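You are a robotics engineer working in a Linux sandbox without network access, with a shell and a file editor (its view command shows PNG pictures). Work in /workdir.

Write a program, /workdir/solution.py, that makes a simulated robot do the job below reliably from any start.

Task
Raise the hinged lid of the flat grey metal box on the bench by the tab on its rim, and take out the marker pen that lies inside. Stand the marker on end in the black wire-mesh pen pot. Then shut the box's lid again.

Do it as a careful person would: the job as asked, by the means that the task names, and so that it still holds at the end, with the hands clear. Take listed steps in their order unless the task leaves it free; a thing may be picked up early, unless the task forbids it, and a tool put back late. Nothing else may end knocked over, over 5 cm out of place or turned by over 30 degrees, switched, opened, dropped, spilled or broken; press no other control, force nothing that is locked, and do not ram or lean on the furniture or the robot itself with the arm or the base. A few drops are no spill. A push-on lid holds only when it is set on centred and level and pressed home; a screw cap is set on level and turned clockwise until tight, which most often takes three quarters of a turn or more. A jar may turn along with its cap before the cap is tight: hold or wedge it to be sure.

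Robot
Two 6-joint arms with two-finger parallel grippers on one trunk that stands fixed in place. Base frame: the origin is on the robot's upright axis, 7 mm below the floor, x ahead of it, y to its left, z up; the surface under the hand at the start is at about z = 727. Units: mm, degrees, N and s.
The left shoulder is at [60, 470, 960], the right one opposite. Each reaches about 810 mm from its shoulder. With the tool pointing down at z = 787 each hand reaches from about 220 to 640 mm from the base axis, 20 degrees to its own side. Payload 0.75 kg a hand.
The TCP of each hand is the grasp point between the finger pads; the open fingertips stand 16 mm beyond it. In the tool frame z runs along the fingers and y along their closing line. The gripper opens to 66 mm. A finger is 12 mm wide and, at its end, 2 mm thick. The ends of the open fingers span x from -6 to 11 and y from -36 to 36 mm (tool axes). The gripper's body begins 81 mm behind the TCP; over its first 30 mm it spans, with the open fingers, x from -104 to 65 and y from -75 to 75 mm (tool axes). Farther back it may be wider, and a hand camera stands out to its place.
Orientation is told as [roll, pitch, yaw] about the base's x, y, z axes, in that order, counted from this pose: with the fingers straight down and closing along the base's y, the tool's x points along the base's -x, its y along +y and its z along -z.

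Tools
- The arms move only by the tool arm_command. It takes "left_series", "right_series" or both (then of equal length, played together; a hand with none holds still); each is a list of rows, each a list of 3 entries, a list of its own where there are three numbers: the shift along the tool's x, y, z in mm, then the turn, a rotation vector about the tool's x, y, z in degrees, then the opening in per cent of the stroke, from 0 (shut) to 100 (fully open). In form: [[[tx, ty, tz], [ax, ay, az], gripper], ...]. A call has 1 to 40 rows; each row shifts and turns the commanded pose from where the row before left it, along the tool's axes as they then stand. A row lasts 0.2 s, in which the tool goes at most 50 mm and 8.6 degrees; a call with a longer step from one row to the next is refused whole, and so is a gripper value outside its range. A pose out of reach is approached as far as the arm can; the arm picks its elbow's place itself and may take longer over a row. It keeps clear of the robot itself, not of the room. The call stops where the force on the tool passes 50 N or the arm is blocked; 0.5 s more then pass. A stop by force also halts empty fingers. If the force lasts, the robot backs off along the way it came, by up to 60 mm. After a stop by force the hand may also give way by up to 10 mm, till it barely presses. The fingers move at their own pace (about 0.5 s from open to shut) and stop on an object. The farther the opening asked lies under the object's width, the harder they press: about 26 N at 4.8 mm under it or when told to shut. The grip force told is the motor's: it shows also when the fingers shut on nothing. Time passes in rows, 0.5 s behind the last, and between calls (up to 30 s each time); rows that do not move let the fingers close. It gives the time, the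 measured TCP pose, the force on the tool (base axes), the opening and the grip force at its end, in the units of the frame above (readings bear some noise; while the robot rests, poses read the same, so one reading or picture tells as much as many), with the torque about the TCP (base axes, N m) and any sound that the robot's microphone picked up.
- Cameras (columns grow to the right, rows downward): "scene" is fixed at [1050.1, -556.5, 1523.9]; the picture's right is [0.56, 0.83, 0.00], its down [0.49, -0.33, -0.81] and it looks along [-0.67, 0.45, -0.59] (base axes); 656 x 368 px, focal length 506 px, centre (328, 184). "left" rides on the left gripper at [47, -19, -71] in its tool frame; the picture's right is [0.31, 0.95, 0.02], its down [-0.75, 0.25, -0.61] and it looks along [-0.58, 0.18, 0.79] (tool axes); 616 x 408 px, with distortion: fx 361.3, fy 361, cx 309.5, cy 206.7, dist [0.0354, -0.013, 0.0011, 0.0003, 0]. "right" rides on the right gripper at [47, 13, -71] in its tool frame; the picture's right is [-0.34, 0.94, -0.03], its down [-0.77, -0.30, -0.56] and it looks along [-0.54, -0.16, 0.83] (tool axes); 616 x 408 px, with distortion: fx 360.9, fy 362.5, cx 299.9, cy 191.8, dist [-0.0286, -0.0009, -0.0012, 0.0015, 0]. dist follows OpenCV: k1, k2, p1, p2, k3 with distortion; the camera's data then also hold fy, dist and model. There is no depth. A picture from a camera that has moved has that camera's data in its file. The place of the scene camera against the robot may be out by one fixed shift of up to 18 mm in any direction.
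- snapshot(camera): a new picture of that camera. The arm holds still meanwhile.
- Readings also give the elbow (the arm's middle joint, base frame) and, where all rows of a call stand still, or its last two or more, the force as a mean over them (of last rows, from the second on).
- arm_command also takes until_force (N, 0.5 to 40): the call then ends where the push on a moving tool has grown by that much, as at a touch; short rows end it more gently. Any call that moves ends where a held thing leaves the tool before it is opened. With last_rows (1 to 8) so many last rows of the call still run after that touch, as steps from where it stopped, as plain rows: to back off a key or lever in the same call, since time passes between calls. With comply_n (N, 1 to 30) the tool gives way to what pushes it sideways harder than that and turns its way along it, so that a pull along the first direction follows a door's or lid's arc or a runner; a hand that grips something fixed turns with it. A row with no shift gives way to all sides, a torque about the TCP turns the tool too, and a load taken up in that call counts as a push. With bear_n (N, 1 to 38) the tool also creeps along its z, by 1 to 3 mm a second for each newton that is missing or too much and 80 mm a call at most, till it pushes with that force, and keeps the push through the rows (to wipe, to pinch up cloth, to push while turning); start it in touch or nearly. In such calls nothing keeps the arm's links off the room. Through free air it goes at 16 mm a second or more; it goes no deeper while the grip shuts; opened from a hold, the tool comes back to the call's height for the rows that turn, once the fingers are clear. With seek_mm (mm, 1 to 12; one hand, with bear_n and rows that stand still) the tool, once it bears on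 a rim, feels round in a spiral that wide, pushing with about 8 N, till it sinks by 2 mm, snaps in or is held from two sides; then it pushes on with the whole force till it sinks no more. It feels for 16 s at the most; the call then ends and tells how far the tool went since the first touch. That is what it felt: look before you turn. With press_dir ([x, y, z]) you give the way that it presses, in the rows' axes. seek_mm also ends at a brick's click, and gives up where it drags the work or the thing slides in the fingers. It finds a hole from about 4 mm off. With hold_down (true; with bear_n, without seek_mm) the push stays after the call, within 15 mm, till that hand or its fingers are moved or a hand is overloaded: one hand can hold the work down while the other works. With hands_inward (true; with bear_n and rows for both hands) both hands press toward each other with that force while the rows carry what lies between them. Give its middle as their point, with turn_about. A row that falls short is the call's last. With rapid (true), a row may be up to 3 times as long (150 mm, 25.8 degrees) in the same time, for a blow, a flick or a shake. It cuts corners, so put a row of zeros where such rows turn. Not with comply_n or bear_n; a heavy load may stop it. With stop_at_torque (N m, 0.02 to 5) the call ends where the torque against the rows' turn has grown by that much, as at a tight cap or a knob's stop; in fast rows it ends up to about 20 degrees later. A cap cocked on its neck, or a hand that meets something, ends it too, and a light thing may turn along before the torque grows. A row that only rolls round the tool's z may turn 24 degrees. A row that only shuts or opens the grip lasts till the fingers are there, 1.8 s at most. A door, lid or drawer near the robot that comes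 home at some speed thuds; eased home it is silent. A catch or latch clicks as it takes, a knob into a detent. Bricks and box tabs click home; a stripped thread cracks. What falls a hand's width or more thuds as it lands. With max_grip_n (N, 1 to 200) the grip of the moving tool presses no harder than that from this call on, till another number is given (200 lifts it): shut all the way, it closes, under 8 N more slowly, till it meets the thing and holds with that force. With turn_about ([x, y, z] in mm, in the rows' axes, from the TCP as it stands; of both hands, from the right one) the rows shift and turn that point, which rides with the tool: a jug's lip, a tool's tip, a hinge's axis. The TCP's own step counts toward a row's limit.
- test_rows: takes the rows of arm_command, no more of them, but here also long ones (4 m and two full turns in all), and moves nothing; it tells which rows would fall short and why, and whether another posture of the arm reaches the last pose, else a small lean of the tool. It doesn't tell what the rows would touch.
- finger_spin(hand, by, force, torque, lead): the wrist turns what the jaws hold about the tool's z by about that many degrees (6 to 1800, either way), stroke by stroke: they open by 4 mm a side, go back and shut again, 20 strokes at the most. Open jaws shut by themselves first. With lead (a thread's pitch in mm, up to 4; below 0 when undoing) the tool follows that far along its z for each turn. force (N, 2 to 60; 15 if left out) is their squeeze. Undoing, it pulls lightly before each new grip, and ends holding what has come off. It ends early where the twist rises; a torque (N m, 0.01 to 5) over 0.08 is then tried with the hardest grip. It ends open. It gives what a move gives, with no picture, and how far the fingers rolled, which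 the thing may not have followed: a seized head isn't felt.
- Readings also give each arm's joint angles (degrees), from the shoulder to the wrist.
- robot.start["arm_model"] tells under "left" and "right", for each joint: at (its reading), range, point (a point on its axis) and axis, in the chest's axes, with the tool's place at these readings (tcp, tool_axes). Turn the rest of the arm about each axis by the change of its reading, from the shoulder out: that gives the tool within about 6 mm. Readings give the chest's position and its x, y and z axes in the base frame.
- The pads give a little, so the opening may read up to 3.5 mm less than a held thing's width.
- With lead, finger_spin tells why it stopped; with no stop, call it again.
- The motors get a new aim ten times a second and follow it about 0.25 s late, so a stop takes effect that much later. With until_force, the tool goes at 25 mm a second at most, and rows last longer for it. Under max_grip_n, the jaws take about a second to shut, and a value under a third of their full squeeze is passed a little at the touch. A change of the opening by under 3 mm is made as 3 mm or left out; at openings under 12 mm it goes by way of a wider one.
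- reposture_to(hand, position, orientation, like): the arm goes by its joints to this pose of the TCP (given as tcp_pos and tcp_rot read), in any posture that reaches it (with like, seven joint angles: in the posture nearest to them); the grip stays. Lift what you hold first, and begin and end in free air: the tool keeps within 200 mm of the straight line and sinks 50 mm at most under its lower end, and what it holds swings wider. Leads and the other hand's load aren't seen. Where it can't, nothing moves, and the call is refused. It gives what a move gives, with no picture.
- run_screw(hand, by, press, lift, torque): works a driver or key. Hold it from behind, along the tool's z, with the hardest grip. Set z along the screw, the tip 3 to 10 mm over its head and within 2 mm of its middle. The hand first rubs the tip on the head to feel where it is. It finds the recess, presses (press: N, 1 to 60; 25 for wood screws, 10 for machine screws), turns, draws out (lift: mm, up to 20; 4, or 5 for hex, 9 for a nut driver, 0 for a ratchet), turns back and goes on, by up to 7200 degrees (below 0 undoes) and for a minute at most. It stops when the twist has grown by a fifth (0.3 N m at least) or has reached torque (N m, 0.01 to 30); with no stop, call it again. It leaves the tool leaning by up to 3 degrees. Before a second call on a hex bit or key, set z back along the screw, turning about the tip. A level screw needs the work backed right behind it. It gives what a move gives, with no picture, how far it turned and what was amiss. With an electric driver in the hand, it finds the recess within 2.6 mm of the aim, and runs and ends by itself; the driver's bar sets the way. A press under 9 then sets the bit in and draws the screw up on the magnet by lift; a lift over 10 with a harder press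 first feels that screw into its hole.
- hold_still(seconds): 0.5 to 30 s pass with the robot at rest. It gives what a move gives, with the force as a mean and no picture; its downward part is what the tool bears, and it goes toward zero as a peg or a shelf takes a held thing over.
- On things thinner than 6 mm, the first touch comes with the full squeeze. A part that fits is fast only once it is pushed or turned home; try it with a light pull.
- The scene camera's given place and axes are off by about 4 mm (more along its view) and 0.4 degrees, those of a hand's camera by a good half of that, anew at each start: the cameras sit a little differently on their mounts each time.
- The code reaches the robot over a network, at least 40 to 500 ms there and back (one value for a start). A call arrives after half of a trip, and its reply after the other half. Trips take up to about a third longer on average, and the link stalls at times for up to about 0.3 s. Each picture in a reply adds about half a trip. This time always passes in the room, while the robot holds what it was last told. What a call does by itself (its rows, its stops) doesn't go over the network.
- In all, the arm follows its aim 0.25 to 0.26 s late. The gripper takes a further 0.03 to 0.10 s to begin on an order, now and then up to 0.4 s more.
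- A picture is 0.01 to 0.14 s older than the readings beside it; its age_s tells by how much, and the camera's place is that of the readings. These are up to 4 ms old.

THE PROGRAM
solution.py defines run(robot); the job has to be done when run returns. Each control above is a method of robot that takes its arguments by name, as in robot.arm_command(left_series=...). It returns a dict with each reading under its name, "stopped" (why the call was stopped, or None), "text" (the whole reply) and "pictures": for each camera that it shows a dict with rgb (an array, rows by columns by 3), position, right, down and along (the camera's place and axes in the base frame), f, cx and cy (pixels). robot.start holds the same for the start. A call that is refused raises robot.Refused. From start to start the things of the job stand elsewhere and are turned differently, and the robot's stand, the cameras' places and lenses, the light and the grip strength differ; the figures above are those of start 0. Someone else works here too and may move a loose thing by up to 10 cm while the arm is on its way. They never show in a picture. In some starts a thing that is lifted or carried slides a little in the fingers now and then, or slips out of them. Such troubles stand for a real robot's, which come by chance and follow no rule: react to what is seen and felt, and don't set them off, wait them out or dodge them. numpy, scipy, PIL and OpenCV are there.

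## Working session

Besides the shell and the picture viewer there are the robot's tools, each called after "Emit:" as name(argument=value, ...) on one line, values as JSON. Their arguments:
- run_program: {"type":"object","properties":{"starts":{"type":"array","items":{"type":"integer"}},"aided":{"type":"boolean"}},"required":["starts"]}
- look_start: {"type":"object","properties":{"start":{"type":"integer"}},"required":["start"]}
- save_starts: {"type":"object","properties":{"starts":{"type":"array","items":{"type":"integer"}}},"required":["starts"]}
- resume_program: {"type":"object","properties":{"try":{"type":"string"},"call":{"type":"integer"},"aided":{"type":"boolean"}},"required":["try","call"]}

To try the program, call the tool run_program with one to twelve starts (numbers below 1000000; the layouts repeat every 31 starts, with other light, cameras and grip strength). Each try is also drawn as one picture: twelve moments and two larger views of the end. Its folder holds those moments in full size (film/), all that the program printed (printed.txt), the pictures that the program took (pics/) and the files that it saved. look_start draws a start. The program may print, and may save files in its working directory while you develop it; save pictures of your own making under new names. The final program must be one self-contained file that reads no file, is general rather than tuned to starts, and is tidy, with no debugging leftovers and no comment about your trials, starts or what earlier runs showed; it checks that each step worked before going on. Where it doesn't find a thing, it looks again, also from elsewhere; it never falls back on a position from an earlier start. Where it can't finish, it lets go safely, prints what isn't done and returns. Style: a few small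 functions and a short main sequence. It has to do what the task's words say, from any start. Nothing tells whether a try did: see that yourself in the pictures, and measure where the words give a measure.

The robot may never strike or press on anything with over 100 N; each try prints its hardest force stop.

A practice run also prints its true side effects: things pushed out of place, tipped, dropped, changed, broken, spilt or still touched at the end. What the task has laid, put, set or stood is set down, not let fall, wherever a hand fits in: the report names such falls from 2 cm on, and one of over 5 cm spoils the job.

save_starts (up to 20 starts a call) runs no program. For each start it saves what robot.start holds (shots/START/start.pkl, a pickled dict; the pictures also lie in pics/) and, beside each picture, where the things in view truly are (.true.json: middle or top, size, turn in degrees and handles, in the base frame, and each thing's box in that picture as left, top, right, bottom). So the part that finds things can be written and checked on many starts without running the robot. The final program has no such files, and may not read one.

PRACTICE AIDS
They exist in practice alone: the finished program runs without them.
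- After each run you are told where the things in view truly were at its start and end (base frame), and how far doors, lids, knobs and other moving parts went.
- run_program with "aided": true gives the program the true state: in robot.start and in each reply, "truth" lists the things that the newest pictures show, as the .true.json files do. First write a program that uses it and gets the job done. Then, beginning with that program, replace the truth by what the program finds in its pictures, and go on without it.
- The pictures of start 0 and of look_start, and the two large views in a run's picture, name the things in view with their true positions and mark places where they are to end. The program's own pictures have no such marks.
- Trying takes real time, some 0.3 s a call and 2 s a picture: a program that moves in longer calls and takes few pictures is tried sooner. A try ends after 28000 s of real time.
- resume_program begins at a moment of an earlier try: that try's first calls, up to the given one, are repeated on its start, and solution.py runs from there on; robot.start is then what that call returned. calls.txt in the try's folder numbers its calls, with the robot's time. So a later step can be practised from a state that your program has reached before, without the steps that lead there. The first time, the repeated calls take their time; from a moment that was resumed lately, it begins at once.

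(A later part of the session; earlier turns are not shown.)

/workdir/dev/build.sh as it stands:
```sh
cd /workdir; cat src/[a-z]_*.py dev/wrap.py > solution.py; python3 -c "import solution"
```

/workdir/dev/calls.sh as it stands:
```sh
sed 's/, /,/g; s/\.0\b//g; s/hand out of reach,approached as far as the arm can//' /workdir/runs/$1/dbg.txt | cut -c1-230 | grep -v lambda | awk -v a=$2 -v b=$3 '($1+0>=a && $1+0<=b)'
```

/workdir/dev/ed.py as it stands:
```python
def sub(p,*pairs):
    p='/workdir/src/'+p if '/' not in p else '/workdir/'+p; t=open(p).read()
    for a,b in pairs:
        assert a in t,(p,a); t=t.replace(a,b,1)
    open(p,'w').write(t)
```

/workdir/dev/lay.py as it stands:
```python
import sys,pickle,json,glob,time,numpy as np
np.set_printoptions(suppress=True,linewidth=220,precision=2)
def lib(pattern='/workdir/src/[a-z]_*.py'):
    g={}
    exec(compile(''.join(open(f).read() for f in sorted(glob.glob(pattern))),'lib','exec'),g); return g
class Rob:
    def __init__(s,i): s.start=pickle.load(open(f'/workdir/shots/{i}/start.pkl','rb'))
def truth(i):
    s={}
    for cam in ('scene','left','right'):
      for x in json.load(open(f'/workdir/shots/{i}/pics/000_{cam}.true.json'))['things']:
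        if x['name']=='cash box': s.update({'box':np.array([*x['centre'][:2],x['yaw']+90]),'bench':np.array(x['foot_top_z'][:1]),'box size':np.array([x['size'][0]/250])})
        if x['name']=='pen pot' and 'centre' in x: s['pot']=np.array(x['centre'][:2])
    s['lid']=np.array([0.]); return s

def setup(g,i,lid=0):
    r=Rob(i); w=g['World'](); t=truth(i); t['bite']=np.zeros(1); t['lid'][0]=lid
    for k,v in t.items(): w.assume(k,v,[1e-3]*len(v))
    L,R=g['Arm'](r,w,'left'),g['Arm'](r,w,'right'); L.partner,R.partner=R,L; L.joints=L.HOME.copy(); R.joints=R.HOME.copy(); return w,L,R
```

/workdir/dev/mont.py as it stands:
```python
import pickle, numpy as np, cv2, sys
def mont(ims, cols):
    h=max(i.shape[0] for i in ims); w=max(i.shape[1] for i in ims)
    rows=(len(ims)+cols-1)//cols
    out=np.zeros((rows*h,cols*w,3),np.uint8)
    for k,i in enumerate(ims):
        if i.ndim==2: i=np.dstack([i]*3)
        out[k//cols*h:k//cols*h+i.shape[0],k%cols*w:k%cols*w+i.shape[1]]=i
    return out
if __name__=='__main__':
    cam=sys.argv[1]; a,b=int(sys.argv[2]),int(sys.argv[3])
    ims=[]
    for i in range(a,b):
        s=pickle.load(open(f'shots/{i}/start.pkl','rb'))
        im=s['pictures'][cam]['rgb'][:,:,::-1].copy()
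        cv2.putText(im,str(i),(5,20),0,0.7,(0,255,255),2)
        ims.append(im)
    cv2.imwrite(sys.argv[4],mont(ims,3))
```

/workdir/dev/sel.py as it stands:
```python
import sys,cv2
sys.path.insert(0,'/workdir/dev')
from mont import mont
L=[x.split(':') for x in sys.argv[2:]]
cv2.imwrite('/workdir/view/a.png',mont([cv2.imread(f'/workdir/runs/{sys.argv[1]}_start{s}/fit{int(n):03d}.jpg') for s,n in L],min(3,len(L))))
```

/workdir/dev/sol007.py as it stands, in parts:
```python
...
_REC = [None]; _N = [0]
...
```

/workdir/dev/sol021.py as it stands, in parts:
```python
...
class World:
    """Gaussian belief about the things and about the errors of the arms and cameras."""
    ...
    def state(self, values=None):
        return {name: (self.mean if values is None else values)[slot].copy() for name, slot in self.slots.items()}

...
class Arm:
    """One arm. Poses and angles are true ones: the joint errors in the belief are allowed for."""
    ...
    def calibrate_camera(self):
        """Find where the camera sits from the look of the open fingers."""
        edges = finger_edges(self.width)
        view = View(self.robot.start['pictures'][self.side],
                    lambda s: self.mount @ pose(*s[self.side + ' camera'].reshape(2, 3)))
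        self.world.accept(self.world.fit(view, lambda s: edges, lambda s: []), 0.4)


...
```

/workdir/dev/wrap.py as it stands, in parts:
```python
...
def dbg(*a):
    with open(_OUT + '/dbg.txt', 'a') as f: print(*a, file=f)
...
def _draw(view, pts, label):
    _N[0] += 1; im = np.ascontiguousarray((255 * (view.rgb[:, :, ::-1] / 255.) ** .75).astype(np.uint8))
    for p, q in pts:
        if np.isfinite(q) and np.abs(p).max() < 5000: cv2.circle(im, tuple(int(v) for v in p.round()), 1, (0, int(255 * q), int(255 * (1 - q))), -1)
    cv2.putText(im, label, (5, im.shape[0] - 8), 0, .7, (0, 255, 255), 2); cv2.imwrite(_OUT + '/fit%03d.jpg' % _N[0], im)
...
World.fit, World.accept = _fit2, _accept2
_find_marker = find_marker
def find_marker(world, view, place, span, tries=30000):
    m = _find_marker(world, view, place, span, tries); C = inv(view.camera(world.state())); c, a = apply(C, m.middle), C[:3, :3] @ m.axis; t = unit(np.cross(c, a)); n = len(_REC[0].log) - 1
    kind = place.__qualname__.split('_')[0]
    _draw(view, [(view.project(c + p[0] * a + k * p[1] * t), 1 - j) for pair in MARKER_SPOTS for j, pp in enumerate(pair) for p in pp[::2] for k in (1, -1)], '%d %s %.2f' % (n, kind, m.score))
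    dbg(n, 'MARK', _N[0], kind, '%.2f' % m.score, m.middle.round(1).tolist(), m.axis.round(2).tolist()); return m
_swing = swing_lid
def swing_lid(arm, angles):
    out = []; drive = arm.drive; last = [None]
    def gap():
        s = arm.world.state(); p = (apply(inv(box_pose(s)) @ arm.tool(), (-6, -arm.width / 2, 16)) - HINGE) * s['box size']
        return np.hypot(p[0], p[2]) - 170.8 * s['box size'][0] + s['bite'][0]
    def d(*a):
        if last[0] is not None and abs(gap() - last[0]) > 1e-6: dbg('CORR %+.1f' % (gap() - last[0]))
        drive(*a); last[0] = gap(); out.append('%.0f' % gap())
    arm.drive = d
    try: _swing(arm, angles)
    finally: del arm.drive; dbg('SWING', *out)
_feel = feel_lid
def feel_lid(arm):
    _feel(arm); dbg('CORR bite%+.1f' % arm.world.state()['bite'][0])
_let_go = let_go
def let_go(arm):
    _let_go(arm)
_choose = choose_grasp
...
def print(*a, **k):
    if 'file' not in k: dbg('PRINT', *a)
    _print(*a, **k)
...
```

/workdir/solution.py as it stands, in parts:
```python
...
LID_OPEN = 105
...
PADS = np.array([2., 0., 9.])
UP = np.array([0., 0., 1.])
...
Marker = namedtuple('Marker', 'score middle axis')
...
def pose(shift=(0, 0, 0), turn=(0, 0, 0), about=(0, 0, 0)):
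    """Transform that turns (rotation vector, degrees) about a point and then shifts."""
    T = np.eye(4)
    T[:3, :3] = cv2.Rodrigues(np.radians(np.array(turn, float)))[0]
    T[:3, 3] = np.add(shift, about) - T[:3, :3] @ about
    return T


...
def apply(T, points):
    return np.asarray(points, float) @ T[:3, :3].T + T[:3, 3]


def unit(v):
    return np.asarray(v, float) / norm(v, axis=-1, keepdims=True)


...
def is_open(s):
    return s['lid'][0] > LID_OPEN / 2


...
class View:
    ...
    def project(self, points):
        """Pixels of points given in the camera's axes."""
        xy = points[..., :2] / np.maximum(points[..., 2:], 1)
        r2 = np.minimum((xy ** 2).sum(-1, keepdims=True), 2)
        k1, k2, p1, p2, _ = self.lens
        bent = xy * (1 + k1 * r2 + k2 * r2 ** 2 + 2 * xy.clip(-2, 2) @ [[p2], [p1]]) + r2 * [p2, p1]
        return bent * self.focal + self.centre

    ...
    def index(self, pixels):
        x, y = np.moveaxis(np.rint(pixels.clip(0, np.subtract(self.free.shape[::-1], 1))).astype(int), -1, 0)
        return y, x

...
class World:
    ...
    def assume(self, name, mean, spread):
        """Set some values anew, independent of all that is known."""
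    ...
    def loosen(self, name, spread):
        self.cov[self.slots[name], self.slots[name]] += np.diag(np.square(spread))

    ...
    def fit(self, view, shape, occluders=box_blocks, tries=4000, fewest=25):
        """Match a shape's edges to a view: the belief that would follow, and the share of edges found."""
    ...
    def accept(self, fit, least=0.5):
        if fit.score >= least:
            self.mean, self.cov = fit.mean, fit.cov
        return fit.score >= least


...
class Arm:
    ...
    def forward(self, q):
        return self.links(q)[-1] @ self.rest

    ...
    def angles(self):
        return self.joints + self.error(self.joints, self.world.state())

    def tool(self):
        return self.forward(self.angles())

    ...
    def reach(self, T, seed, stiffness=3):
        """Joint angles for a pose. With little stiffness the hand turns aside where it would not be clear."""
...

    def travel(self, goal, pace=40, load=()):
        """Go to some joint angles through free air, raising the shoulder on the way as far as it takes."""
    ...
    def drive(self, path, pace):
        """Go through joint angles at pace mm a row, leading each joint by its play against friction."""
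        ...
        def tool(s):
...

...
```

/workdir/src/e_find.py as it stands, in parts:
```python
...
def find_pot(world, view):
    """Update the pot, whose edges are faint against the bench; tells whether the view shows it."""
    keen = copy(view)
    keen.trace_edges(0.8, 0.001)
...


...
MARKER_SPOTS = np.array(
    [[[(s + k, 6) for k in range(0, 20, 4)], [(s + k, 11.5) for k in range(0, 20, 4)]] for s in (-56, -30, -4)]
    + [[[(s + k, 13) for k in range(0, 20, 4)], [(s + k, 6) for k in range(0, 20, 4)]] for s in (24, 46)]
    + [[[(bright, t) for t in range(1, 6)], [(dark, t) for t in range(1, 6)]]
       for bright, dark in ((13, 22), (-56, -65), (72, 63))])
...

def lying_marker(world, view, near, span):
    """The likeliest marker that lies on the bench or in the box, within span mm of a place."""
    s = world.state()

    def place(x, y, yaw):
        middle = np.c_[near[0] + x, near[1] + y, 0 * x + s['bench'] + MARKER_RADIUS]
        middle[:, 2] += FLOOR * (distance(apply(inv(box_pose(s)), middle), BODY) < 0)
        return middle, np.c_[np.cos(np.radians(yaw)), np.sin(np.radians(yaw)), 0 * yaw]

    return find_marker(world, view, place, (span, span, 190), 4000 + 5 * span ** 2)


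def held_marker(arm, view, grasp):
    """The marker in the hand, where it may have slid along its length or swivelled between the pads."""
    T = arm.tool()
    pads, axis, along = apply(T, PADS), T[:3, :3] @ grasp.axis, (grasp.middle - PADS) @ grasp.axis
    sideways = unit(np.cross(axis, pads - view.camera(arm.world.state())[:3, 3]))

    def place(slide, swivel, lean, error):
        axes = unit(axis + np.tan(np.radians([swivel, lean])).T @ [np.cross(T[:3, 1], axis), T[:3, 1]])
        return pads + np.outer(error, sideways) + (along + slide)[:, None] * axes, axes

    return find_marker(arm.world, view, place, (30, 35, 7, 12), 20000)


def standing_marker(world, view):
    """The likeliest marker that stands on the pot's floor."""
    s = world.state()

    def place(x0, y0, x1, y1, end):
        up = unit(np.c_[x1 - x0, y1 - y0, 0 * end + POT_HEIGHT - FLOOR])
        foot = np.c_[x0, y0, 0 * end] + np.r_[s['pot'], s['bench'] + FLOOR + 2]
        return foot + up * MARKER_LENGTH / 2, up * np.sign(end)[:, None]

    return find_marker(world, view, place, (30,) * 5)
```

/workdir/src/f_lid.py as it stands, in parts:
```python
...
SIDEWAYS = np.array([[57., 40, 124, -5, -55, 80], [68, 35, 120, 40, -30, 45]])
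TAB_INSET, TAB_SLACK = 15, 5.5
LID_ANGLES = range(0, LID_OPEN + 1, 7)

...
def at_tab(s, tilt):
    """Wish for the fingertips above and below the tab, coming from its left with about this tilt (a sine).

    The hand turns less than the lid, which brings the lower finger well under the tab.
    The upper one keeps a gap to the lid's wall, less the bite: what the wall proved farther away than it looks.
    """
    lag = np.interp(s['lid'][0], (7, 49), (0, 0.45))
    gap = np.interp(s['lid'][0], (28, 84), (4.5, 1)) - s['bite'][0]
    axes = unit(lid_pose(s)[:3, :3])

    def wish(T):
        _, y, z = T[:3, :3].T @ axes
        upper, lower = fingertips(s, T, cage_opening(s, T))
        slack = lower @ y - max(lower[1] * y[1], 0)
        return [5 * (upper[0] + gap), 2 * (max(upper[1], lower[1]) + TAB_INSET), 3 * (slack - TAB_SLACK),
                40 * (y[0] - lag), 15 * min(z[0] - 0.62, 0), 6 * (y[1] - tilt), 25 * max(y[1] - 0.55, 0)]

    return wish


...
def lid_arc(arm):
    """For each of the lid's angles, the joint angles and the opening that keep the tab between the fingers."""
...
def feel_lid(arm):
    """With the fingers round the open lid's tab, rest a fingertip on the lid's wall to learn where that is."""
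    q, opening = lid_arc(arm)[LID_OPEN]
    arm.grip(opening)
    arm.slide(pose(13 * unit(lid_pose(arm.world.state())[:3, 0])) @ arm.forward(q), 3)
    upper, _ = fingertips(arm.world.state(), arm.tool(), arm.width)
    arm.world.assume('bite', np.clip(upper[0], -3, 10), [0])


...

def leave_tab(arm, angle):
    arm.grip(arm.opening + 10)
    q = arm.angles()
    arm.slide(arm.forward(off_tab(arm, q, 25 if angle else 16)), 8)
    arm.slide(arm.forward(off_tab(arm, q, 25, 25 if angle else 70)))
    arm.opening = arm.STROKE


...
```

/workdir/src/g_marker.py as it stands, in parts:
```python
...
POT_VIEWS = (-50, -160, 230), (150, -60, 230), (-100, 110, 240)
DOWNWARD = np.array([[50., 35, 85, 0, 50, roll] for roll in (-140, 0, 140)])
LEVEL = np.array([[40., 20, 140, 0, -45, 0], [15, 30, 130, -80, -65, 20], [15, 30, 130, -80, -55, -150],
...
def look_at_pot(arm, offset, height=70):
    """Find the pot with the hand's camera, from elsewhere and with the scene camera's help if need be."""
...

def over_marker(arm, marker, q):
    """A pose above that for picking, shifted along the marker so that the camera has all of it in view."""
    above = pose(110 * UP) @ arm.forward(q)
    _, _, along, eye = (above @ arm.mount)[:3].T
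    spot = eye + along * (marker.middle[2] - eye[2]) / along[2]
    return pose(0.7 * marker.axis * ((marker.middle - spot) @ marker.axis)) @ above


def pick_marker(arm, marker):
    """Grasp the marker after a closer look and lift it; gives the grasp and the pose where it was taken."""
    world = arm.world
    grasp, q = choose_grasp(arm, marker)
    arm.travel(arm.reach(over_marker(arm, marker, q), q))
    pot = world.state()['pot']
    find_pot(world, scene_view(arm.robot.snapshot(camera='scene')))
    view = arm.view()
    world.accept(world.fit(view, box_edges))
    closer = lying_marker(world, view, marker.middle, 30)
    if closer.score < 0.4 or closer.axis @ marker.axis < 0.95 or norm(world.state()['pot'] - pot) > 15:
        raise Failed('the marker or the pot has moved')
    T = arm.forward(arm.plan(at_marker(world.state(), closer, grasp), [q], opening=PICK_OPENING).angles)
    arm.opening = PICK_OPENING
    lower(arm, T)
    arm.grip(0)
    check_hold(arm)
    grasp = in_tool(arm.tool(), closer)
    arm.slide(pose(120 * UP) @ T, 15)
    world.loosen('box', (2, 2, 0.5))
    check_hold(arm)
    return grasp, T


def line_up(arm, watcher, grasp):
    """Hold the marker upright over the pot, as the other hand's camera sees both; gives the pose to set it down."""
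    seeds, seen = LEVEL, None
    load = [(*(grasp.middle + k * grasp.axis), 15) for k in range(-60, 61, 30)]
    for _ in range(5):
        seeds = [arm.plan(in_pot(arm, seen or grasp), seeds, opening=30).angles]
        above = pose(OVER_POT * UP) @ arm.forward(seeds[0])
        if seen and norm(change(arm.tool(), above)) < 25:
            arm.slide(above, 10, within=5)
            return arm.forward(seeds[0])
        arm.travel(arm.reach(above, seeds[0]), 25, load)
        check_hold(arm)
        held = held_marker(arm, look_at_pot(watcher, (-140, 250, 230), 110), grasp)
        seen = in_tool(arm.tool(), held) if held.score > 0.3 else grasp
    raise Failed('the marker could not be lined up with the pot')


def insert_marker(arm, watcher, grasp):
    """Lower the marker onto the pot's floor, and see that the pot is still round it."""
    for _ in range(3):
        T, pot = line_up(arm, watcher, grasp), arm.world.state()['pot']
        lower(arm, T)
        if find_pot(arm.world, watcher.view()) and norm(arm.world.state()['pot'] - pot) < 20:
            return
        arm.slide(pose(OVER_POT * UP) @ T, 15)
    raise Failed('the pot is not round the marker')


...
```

```bash
cd /workdir && sh dev/brief.sh '021*'
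```

```text
== 021_start10
B(-0,475,31) P[252,-333,776] b99 p81 b85 b83 b81 b75 B(69.2,475,31) M[386,25,740],-86,0 b67 c+1.6 r-2-8 B(105,475,31) b78 p64 b67 #13L86 p78 b88 #16L75 M[251,-340,912],48,90 p68 #18H55 M[248,-328,939],-71,81 p63 #20H49 M[237,-319,930],-32,60 p57 #22H73 M[240,-325,809],-44,76 P[253,-330,776] p43! M[262,-344,909],-2,83 p62 #25H80 M[264,-335,799],-60,91 p58 M[263,-333,799],39,90 p57 #28S77 b74 b79 b80 cbite+0.9 B(17,475,31) b52 c+4.8 r0-15**** B(-0,475,31) b83
== 021_start11
B(-0,503,-23) P[386,-222,766] b68 p75 b71 b87 b86 b61 B(68.5,503,-23) M[414,-12,730],-97,0 b65 c+0.5 r1-8 B(105,503,-23) b72 p65 b76 #13L89 p36! b88 #16L85 M[388,-219,906],79,79 p65 #18H67 M[395,-214,789],70,82 p54 M[400,-206,788],64,75 p58 #21S86 b73 b63 b73 cbite+8.6 B(20.3,503,-23) b52 c+8.2 r2-8 B(-0,510,-24) b74
== 021_start13
B(-0,484,25) P[360,-224,777] b66 p70 b70 b90 b83 b63 B(68.6,485,25) M[404,42,740],-102,0 b73 c+1.5 r0-5 B(105,485,25) b72 p67 b65 #13L80 p70 b72 #16L75 
   the marker is not in the fingers
  B(105,490,26) M[369,10,741],-102,18 p68 b65 #19L61 p74 b92 #22L90 B(105,489,25) M[363,-240,916],2,84 p70 #24H80 M[371,-229,799],25,80 p44! M[362,-243,916],20,80 p72 #27H80 M[374,-227,799],33,79 p45 M[380,-227,798],28,73 P[361,-225,777] p56 #30S68 b69 b63 b71 cbite+3.5 B(18.2,489,25) b69 c+2.4 r0-5 B(-0,489,25) b78
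== 021_start15
B(-0,505,65) P[305,-288,768] b78 p77 b75 b84 b81 b65 B(71.3,507,65) M[423,70,732],-93,0 b69 c+5.6 r0-10 B(105,507,65) b78 p65 b70 #13L86 p76 b59 #16L83 <47 right row 8 (right hand): the held thing left the tool; the commanded pose i> 
   the marker is not in the fingers
  B(105,506,65) M[428,36,733],-94,18 p67 b72 #19L85 p76 b87 #22L77 B(105,507,65) M[300,-295,909],-24,86 p65 #24H51 M[303,-297,791],44,89 p44! M[301,-292,900],1,85 p61 #27H49 M[310,-297,791],39,90 p43! M[296,-293,892],7,85 p60 #30H55 M[312,-296,791],42,89 p50 M[287,-287,789],143,110 p56 #33S80 b76 b63 b75 cbite-1.7 B(-0,507,65) b26! r4-10 b80
== 021_start18
B(-0,546,60) P[346,-248,775] b87 p76 b79 b75 b78 b56 B(68.5,547,60) M[458,42,739],-78,0 b72 c+1.5 r-2-8 B(105,547,60) b75 p66 b78 #13L60 p70 b67 #16L64 B(105,550,63) M[342,-258,923],-142,92 p66 #18H76 M[354,-255,798],38,88 p51 M[353,-255,798],39,89 p60 #21S64 b68 b72 b76 cbite+1.4 B(18.2,550,63) b47 c-1.3 r0-5 B(-0,550,63) b69
== 021_start3
B(-0,464,19) P[389,-196,766] b88 p77 b74 b79 b80 b72 B(68.3,464,18) M[384,5,730],-81,0 b65 c+1.4 r-1-8 B(105,464,18) b72 p72 b66 #13L84 p38! b45! #16L18 
   the marker or the pot has moved
  p70 b69 #19L81 p39! b43! #22L18 
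   the marker or the pot has moved
  p70 b70 #25L83 p38! b41! #28L17 
   the marker or the pot has moved
  p69 b70 #31L84 p38! b40! #34L19 
   the marker or the pot has moved
  p70 b72 #37L85 p36! b40! #40L17 
   the marker or the pot has moved
  p69 b73 #43L84 p36! b39! #46L13 
   the marker or the pot has moved
  
   stand the marker in the pot
 
```

```bash
cd /workdir/dev && cat > t36.py <<'E'
from lay import *
globals().update(lib())
import re
for i,run in ((11,'021'),(7,'020'),(8,'020'),(10,'021'),(13,'021'),(15,'021'),(18,'021'),(12,'019'),(0,'019'),(1,'019'),(9,'018'),(3,'021')):
    r=Rob(i); w=World(); a=Arm(r,w,'left'); a.calibrate_camera(); t=open(f'/workdir/runs/{run}_start{i}/dbg.txt').read()
    print(i,w.state()['left camera'][:3].round(1),re.findall(r'CORR (\S+)',t),'size',truth(i)['box size'].tolist(),re.findall(r'\] \[([01]\.\d+)\] \[',t)[-1],'f',r.start['pictures']['left']['f'])
E
python3 t36.py; python3 sel.py 021 3:16 10:20 10:22 10:23 15:25 15:37
```

```text
11 [ 2.2  0.9 -4.3] ['+0.5', 'bite+8.6', '+8.2'] size [1.044] 1.033 f 384.9
7 [-0.8  0.1  1.1] ['+1.5'] size [1.0] 1.008 f 375.6
8 [-3.3  2.5  0. ] ['+0.2'] size [0.996] 0.998 f 424.2
10 [ 1.9  1.  -1.7] ['+1.6', 'bite+0.9', '+4.8'] size [1.04] 1.04 f 424.4
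13 [ 2.2  0.7 -2.3] ['+1.5', 'bite+3.5', '+2.4'] size [0.96] 0.962 f 368.2
15 [1.2 1.8 2. ] ['+5.6', 'bite-1.7'] size [0.98] 0.987 f 360.5
18 [2.3 0.5 2.1] ['+1.5', 'bite+1.4', '-1.3'] size [1.052] 1.047 f 401.4
12 [ 1.9  0.7 -0.5] ['+7.5', '-2.4'] size [1.072] 1.074 f 352.8
0 [0.5 2.3 1.2] ['+2.7', '+0.4'] size [0.98] 0.989 f 361.3
1 [ 0.2 -1.6  8.4] ['+3.9', '-0.5'] size [0.976] 0.983 f 383.7
9 [0.6 0.4 1.8] ['+2.3', '+5.2'] size [1.016] 1.018 f 400.7
3 [1.1 1.5 1.1] ['+1.4'] size [0.952] 0.944 f 382.0
```

View /workdir/view/a.png

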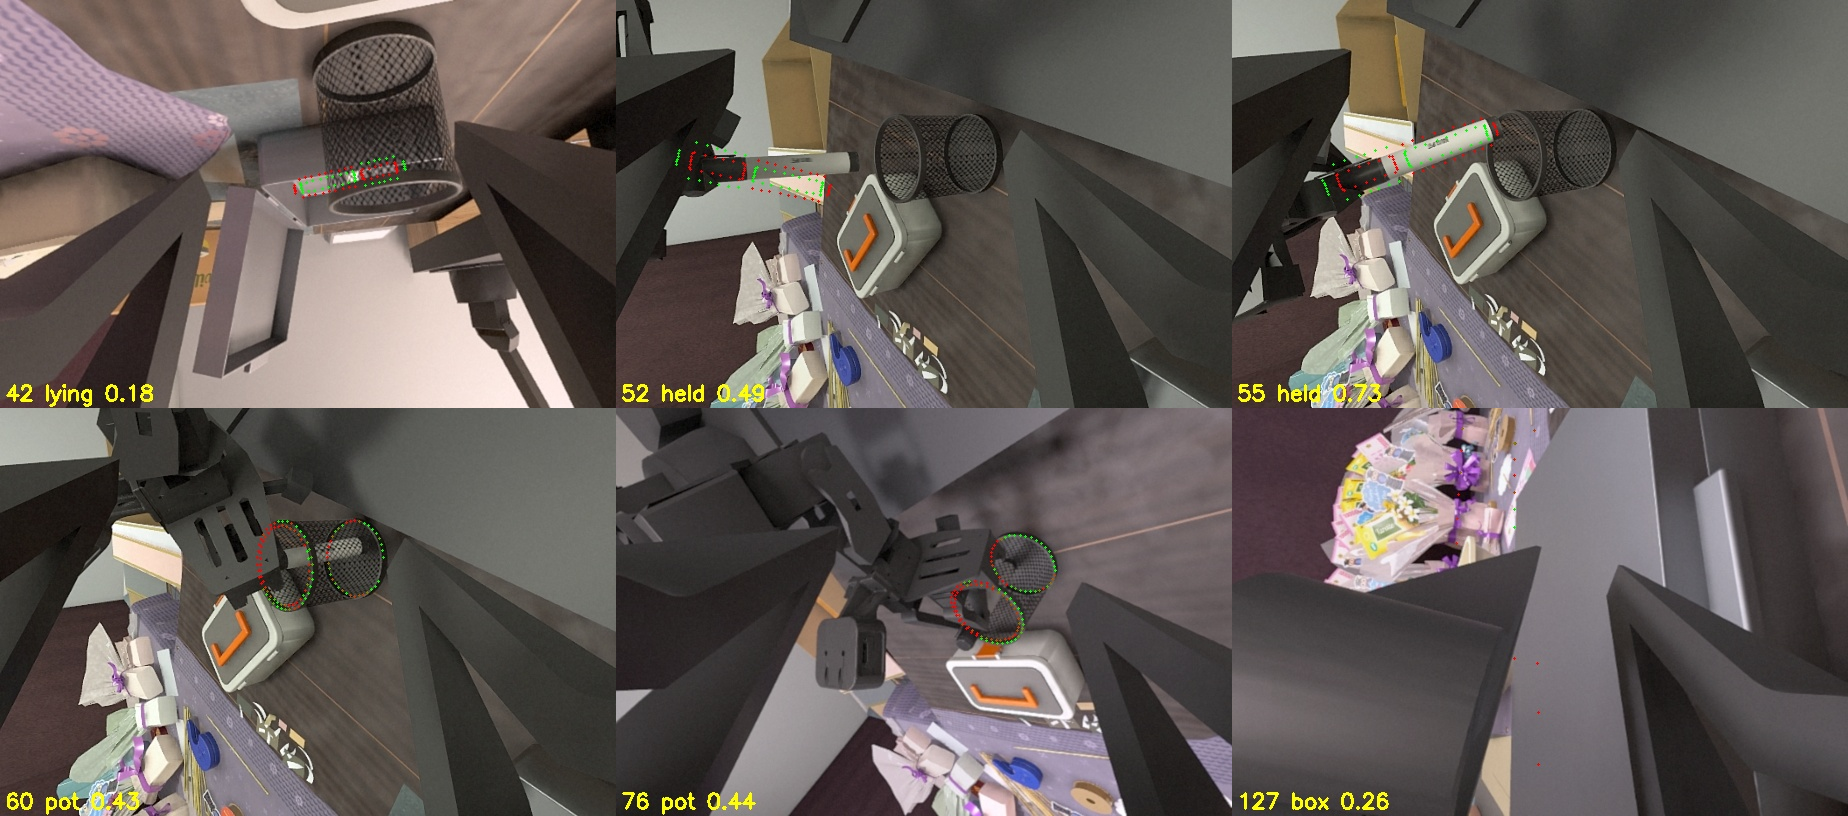

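```bash
cd /workdir/dev && sh calls.sh 021_start15 121 130; grep -h SWING ../runs/021_start{15,10}/dbg.txt;  sh calls.sh 021_start10 101 111
```

```text
121 304.6 left 4 p [397.5,90.5,924] q [49,15,126,3,-28,106] F [3,-3,4] w 21.1 0.3
122 306 left 4 p [378.8,94.4,903.9] q [50,18,131,2,-41,102] F [3,-2,7] w 21.1 0.7
123 307.2 left 3 p [360.4,95.7,891.2] q [52,20,134,2,-47,101] F [4,-2,7] w 21.1 0.7
124 308.4 left 3 p [347.6,96,875.3] q [53,23,136,1,-53,99] F [3,-4,6] w 21.1 0.9
125 309.8 left 4 p [334.3,96,857.9] q [54,27,137,2,-59,96] F [5,-3,6] w 21.3 0.3
126 311.2 left 4 p [325.9,99.4,839.4] q [54,31,138,0,-64,94] F [2,-6,7] w 21.1 0
127 FIT 37 box 0.26 REJ [717.9] [423.6,72.2,-3.6] [0.987] [20.9]
128 313.9 left 4 p [321.5,96.2,822.3] q [55,35,137,0,-67,90] F [-4,6,9] w 21.1 0.3
129 316.1 left 8 p [315.8,94.8,801.6] q [55,38,136,-2,-68,86] F [-4,5,10] w 21.1 0
130 320.9 left 21 p [314.3,93.3,779.2] q [54,43,134,-4,-69,78] F [-5,6,9] w 25.1 0
SWING 3 5 6 6 7 8 10 9 8 7 2 1 1 -0 2
SWING 4 6 7 8 7 7 10 5 8 8 9 9 7 7 7
SWING 4 5 5 6 8 8 5 3 3 3 3 1 2 1 -2
SWING -0 3 3 4 3 2 5 2 3 4 5 4 5 4 3 9 7 15 12
101 252 left 4 p [276.7,25.8,850.9] q [71,28,128,25,-47,73] F [-2,9,4] w 24.6 0.9
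102 FIT 32 box 0.52 ok [726.1] [381.7,22.3,3.9] [1.039] [19.2]
103 254.4 left 4 p [272.9,27.4,826.1] q [71,30,128,23,-43,69] F [-6,10,5] w 27.8 0.1
104 256.4 left 7 p [270.1,26.7,802.8] q [69,31,126,18,-34,66] F [-4,9,6] w 33.3 0.8
105 261.2 left 21 p [271.5,26.2,787.8] q [63,34,125,-7,-36,80] F [-5,7,12] w 33.4 1.5
106 263.2 left 6 p [266.4,22.5,807.3] q [68,30,125,12,-31,73] F [2,0,-13] w 33.3 1.2
107 268.8 left 25 p [267.1,25.4,787.3] q [62,33,124,-13,-33,86] F [-5,7,11] w 33.6 2.2
108 270.5 left 6 p [261.4,19.6,811] q [66,29,125,3,-29,80] F [3,-4,-12] w 33 0.1
109 276.7 left 28 p [263.8,26.8,787.1] q [61,32,124,-22,-31,93] F [-6,6,11] w 33.4 0.9
110 278.1 left 3 p [263.6,28.2,783.1] q [61,33,124,-22,-31,93] F [-5,5,6] w 44.5 0
111 279.7 left 5 p [250.4,25.7,789] q [61,31,123,-36,-26,109] F [-3,3,-10] w 44.5 0
```

```bash
cd /workdir/dev && python3 - <<'E'
from ed import sub
s=open('/workdir/src/e_find.py').read()
a=s.index('def find_marker('); b=s.index('def lying_marker(')
s=s[:a]+'''def marker_judge(world, view):
    """A function that rates middles and axes by how well the view shows a white barrel and a dark cap there."""
    camera = inv(view.camera(world.state()))
    tones = cv2.GaussianBlur(np.dstack([view.tone.min(2), view.tone.max(2)]), (0, 0), 1)
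    channel = (np.arange(len(MARKER_SPOTS)) >= 3).astype(int).reshape(-1, 1, 1, 1)

    def judge(middle, axis, spots):
        middle, axis = apply(camera, middle), axis @ camera[:3, :3].T
        across = np.cross(unit(middle), axis)
        y, x = view.index(view.project(middle + np.tensordot([spots, spots * (1, -1)], [axis, unit(across)], 1)))
        tone, seen = tones[y, x, channel].mean(3), view.free[y, x].all((2, 3))
        edges = (np.tanh(2.5 * (tone[:, :, 0] - tone[:, :, 1])) * seen).min(0).mean(0)
        contrast = tone[:, :3, 0].mean((0, 1)) - tone[:, 3:5, 1].mean((0, 1))
        return edges * np.clip(contrast / 0.8, 0, 1) * np.minimum(2 * norm(across, axis=1), 1) ** 2

    return judge


def find_marker(world, judges, place, span, tries=30000, doubt=0):
    """The best rated marker. place turns numbers within span into middles and axes; doubt favours small ones."""
    def rate(numbers, spots=MARKER_SPOTS):
        scores = [judge(*place(*numbers.T), spots) for judge in judges]
        return np.mean(scores, axis=0) - doubt * np.square(numbers / span).sum(1)

    numbers = world.random.uniform(-1, 1, (tries, len(span))) * span
    coarse = [rate(part, MARKER_SPOTS[:, :, 2:3]) for part in np.array_split(numbers, 40)]
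    numbers = numbers[np.argsort(-np.concatenate(coarse))[:60]]
    for step in np.geomspace(4, 0.4, 12):
        near = numbers[:, None] + world.random.normal(0, step, (60, 30, len(span)))
        near[:, 0] = numbers
        near = near.clip(np.negative(span), span)
        numbers = near[np.arange(60), rate(near.reshape(-1, len(span))).reshape(60, -1).argmax(1)]
    scores = rate(numbers)
    return Marker(scores.max(), *(vectors[scores.argmax()] for vectors in place(*numbers.T)))


'''+s[b:]
a=s.index('def held_marker('); b=s.index('def standing_marker(')
s=s[:a]+'''def held_marker(arm, judges, grasp):
    """The marker upright in the hand, where it may have slid along its length or swivelled between the pads."""
    T = arm.tool()
    pads, axis, along = apply(T, PADS), T[:3, :3] @ grasp.axis, (grasp.middle - PADS) @ grasp.axis

    def place(x, y, slide, swivel, lean):
        axes = unit(axis + np.tan(np.radians([swivel, lean])).T @ [np.cross(T[:3, 1], axis), T[:3, 1]])
        return pads + np.c_[x, y, 0 * x] + (along + slide)[:, None] * axes, axes

    return find_marker(arm.world, judges, place, (28, 28, 30, 35, 9), 100000, doubt=0.08)


'''+s[b:]
s=s.replace("find_marker(world, view, place, (span","find_marker(world, [marker_judge(world, view)], place, (span").replace("find_marker(world, view, place, (30,)","find_marker(world, [marker_judge(world, view)], place, (30,)")
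open('/workdir/src/e_find.py','w').write(s)
sub('g_marker.py',
("""        held = held_marker(arm, look_at_pot(watcher, (-140, 250, 230), 110), grasp)
""","""        offsets = [(x - arm.world.state()['pot'][0], 240, 230) for x in WATCH_FROM]
        held = held_marker(arm, [marker_judge(arm.world, look_at_pot(watcher, at, 110)) for at in offsets], grasp)
"""),
("DOWNWARD =","WATCH_FROM = 240, 490\nDOWNWARD ="),
("""        if find_pot(arm.world, watcher.view()) and norm(arm.world.state()['pot'] - pot) < 20:
""","""        find_pot(arm.world, watcher.view())
        if norm(arm.world.state()['pot'] - pot) < 20:
"""),
("    return pose(0.7 * marker.axis * ((marker.middle - spot) @ marker.axis)) @ above","    return pose(0.7 * marker.axis * ((marker.middle - spot) @ marker.axis)) @ above"))
s=open('/workdir/src/g_marker.py').read()
a=s.index('def over_marker('); b=s.index('def pick_marker(')
s=s[:a]+s[b:]
s=s.replace("    arm.travel(arm.reach(over_marker(arm, marker, q), q))\n","""    toward_camera = 1.3 * (grasp.middle - PADS) * (grasp.middle[0] > 0)
    arm.travel(arm.reach(pose(110 * UP) @ arm.forward(q) @ pose(toward_camera), q))
""")
open('/workdir/src/g_marker.py','w').write(s)

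s=open('/workdir/src/f_lid.py').read()
a=s.index('def swing_lid('); b=s.index('def leave_tab(')
s=s[:a]+'''def swing_lid(arm, angles):
    """Lead the lid by its tab through the angles, with looks at it on the way, and ease it home."""
    world, arc = arm.world, lid_arc(arm)
    for before, angle in zip(angles, angles[1:]):
        arm.opening = max(arc[before].opening, arc[angle].opening)
        arm.drive([arc[angle].angles], np.interp(abs(angle - angles[-1]), (0, 7, 14), (1.5, 4, 10)))
        if angle in LID_LOOKS:
            world.assume('lid', angle - 2, [2])
            world.loosen('box', (1.5, 1.5, 0.4))
            if world.accept(world.fit(arm.view(), box_edges), 0.45) and not is_open(world.state()):
                world.assume('bite', BITE, [0])
            arc = lid_arc(arm)
    world.assume('lid', angles[-1], [0.2])
    world.loosen('box', (3, 3, 1))


'''+s[b:]
open('/workdir/src/f_lid.py','w').write(s)
sub('f_lid.py',("TAB_INSET, TAB_SLACK = 15, 5.5","TAB_INSET, TAB_SLACK, BITE = 15, 5.5, 2"),
("LID_ANGLES = range(0, LID_OPEN + 1, 7)","LID_ANGLES, LID_LOOKS = range(0, LID_OPEN + 1, 7), (21, 42, 70)"),
("(7, 49), (0, 0.45))","(7, 49), (-0.05, 0.45))"),("(28, 84), (4.5, 1))","(0, 14), (3, 1))"),
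("np.clip(upper[0], -3, 10), [0])","np.clip(upper[0], -3, 10) + BITE, [0])"))
s=open('wrap.py').read()
a=s.index('_find_marker = find_marker'); b=s.index('_swing = swing_lid')
s=s[:a]+'''_find_marker, _judge = find_marker, marker_judge
def marker_judge(world, view):
    j = _judge(world, view); j.view, j.C = view, inv(view.camera(world.state())); return j
def find_marker(world, judges, place, *a_, **k_):
    m = _find_marker(world, judges, place, *a_, **k_); n = len(_REC[0].log) - 1; kind = place.__qualname__.split('_')[0]
    for j in judges:
        view, C = j.view, j.C; c, a = apply(C, m.middle), C[:3, :3] @ m.axis; t = unit(np.cross(c, a)); sc = j(m.middle[None], m.axis[None], MARKER_SPOTS)[0]
        _draw(view, [(view.project(c + p[0] * a + k * p[1] * t), 1 - i) for pair in MARKER_SPOTS for i, pp in enumerate(pair) for p in pp[::2] for k in (1, -1)], '%d %s %.2f' % (n, kind, sc))
        dbg(n, 'MARK', _N[0], kind, '%.2f' % sc, m.middle.round(1).tolist(), m.axis.round(2).tolist())
    return m
'''+s[b:]
open('wrap.py','w').write(s)
E
sh build.sh && cp ../solution.py sol022.py; grep -h GRASP ../runs/02[01]*/dbg.txt ../runs/019*/dbg.txt | cut -c1-40 | sort | uniq -c
```

```text
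      6 GRASP [-28.6   0.   34.7] [0.77, -0.0, -
      1 GRASP [32.6  0.  34.7] [-0.77, -0.0, -0.
     11 GRASP [39.6  0.  22.7] [-0.94, -0.0, -0.
      3 GRASP [41.4  0.  15.9] [-0.98, -0.0, -0.
```

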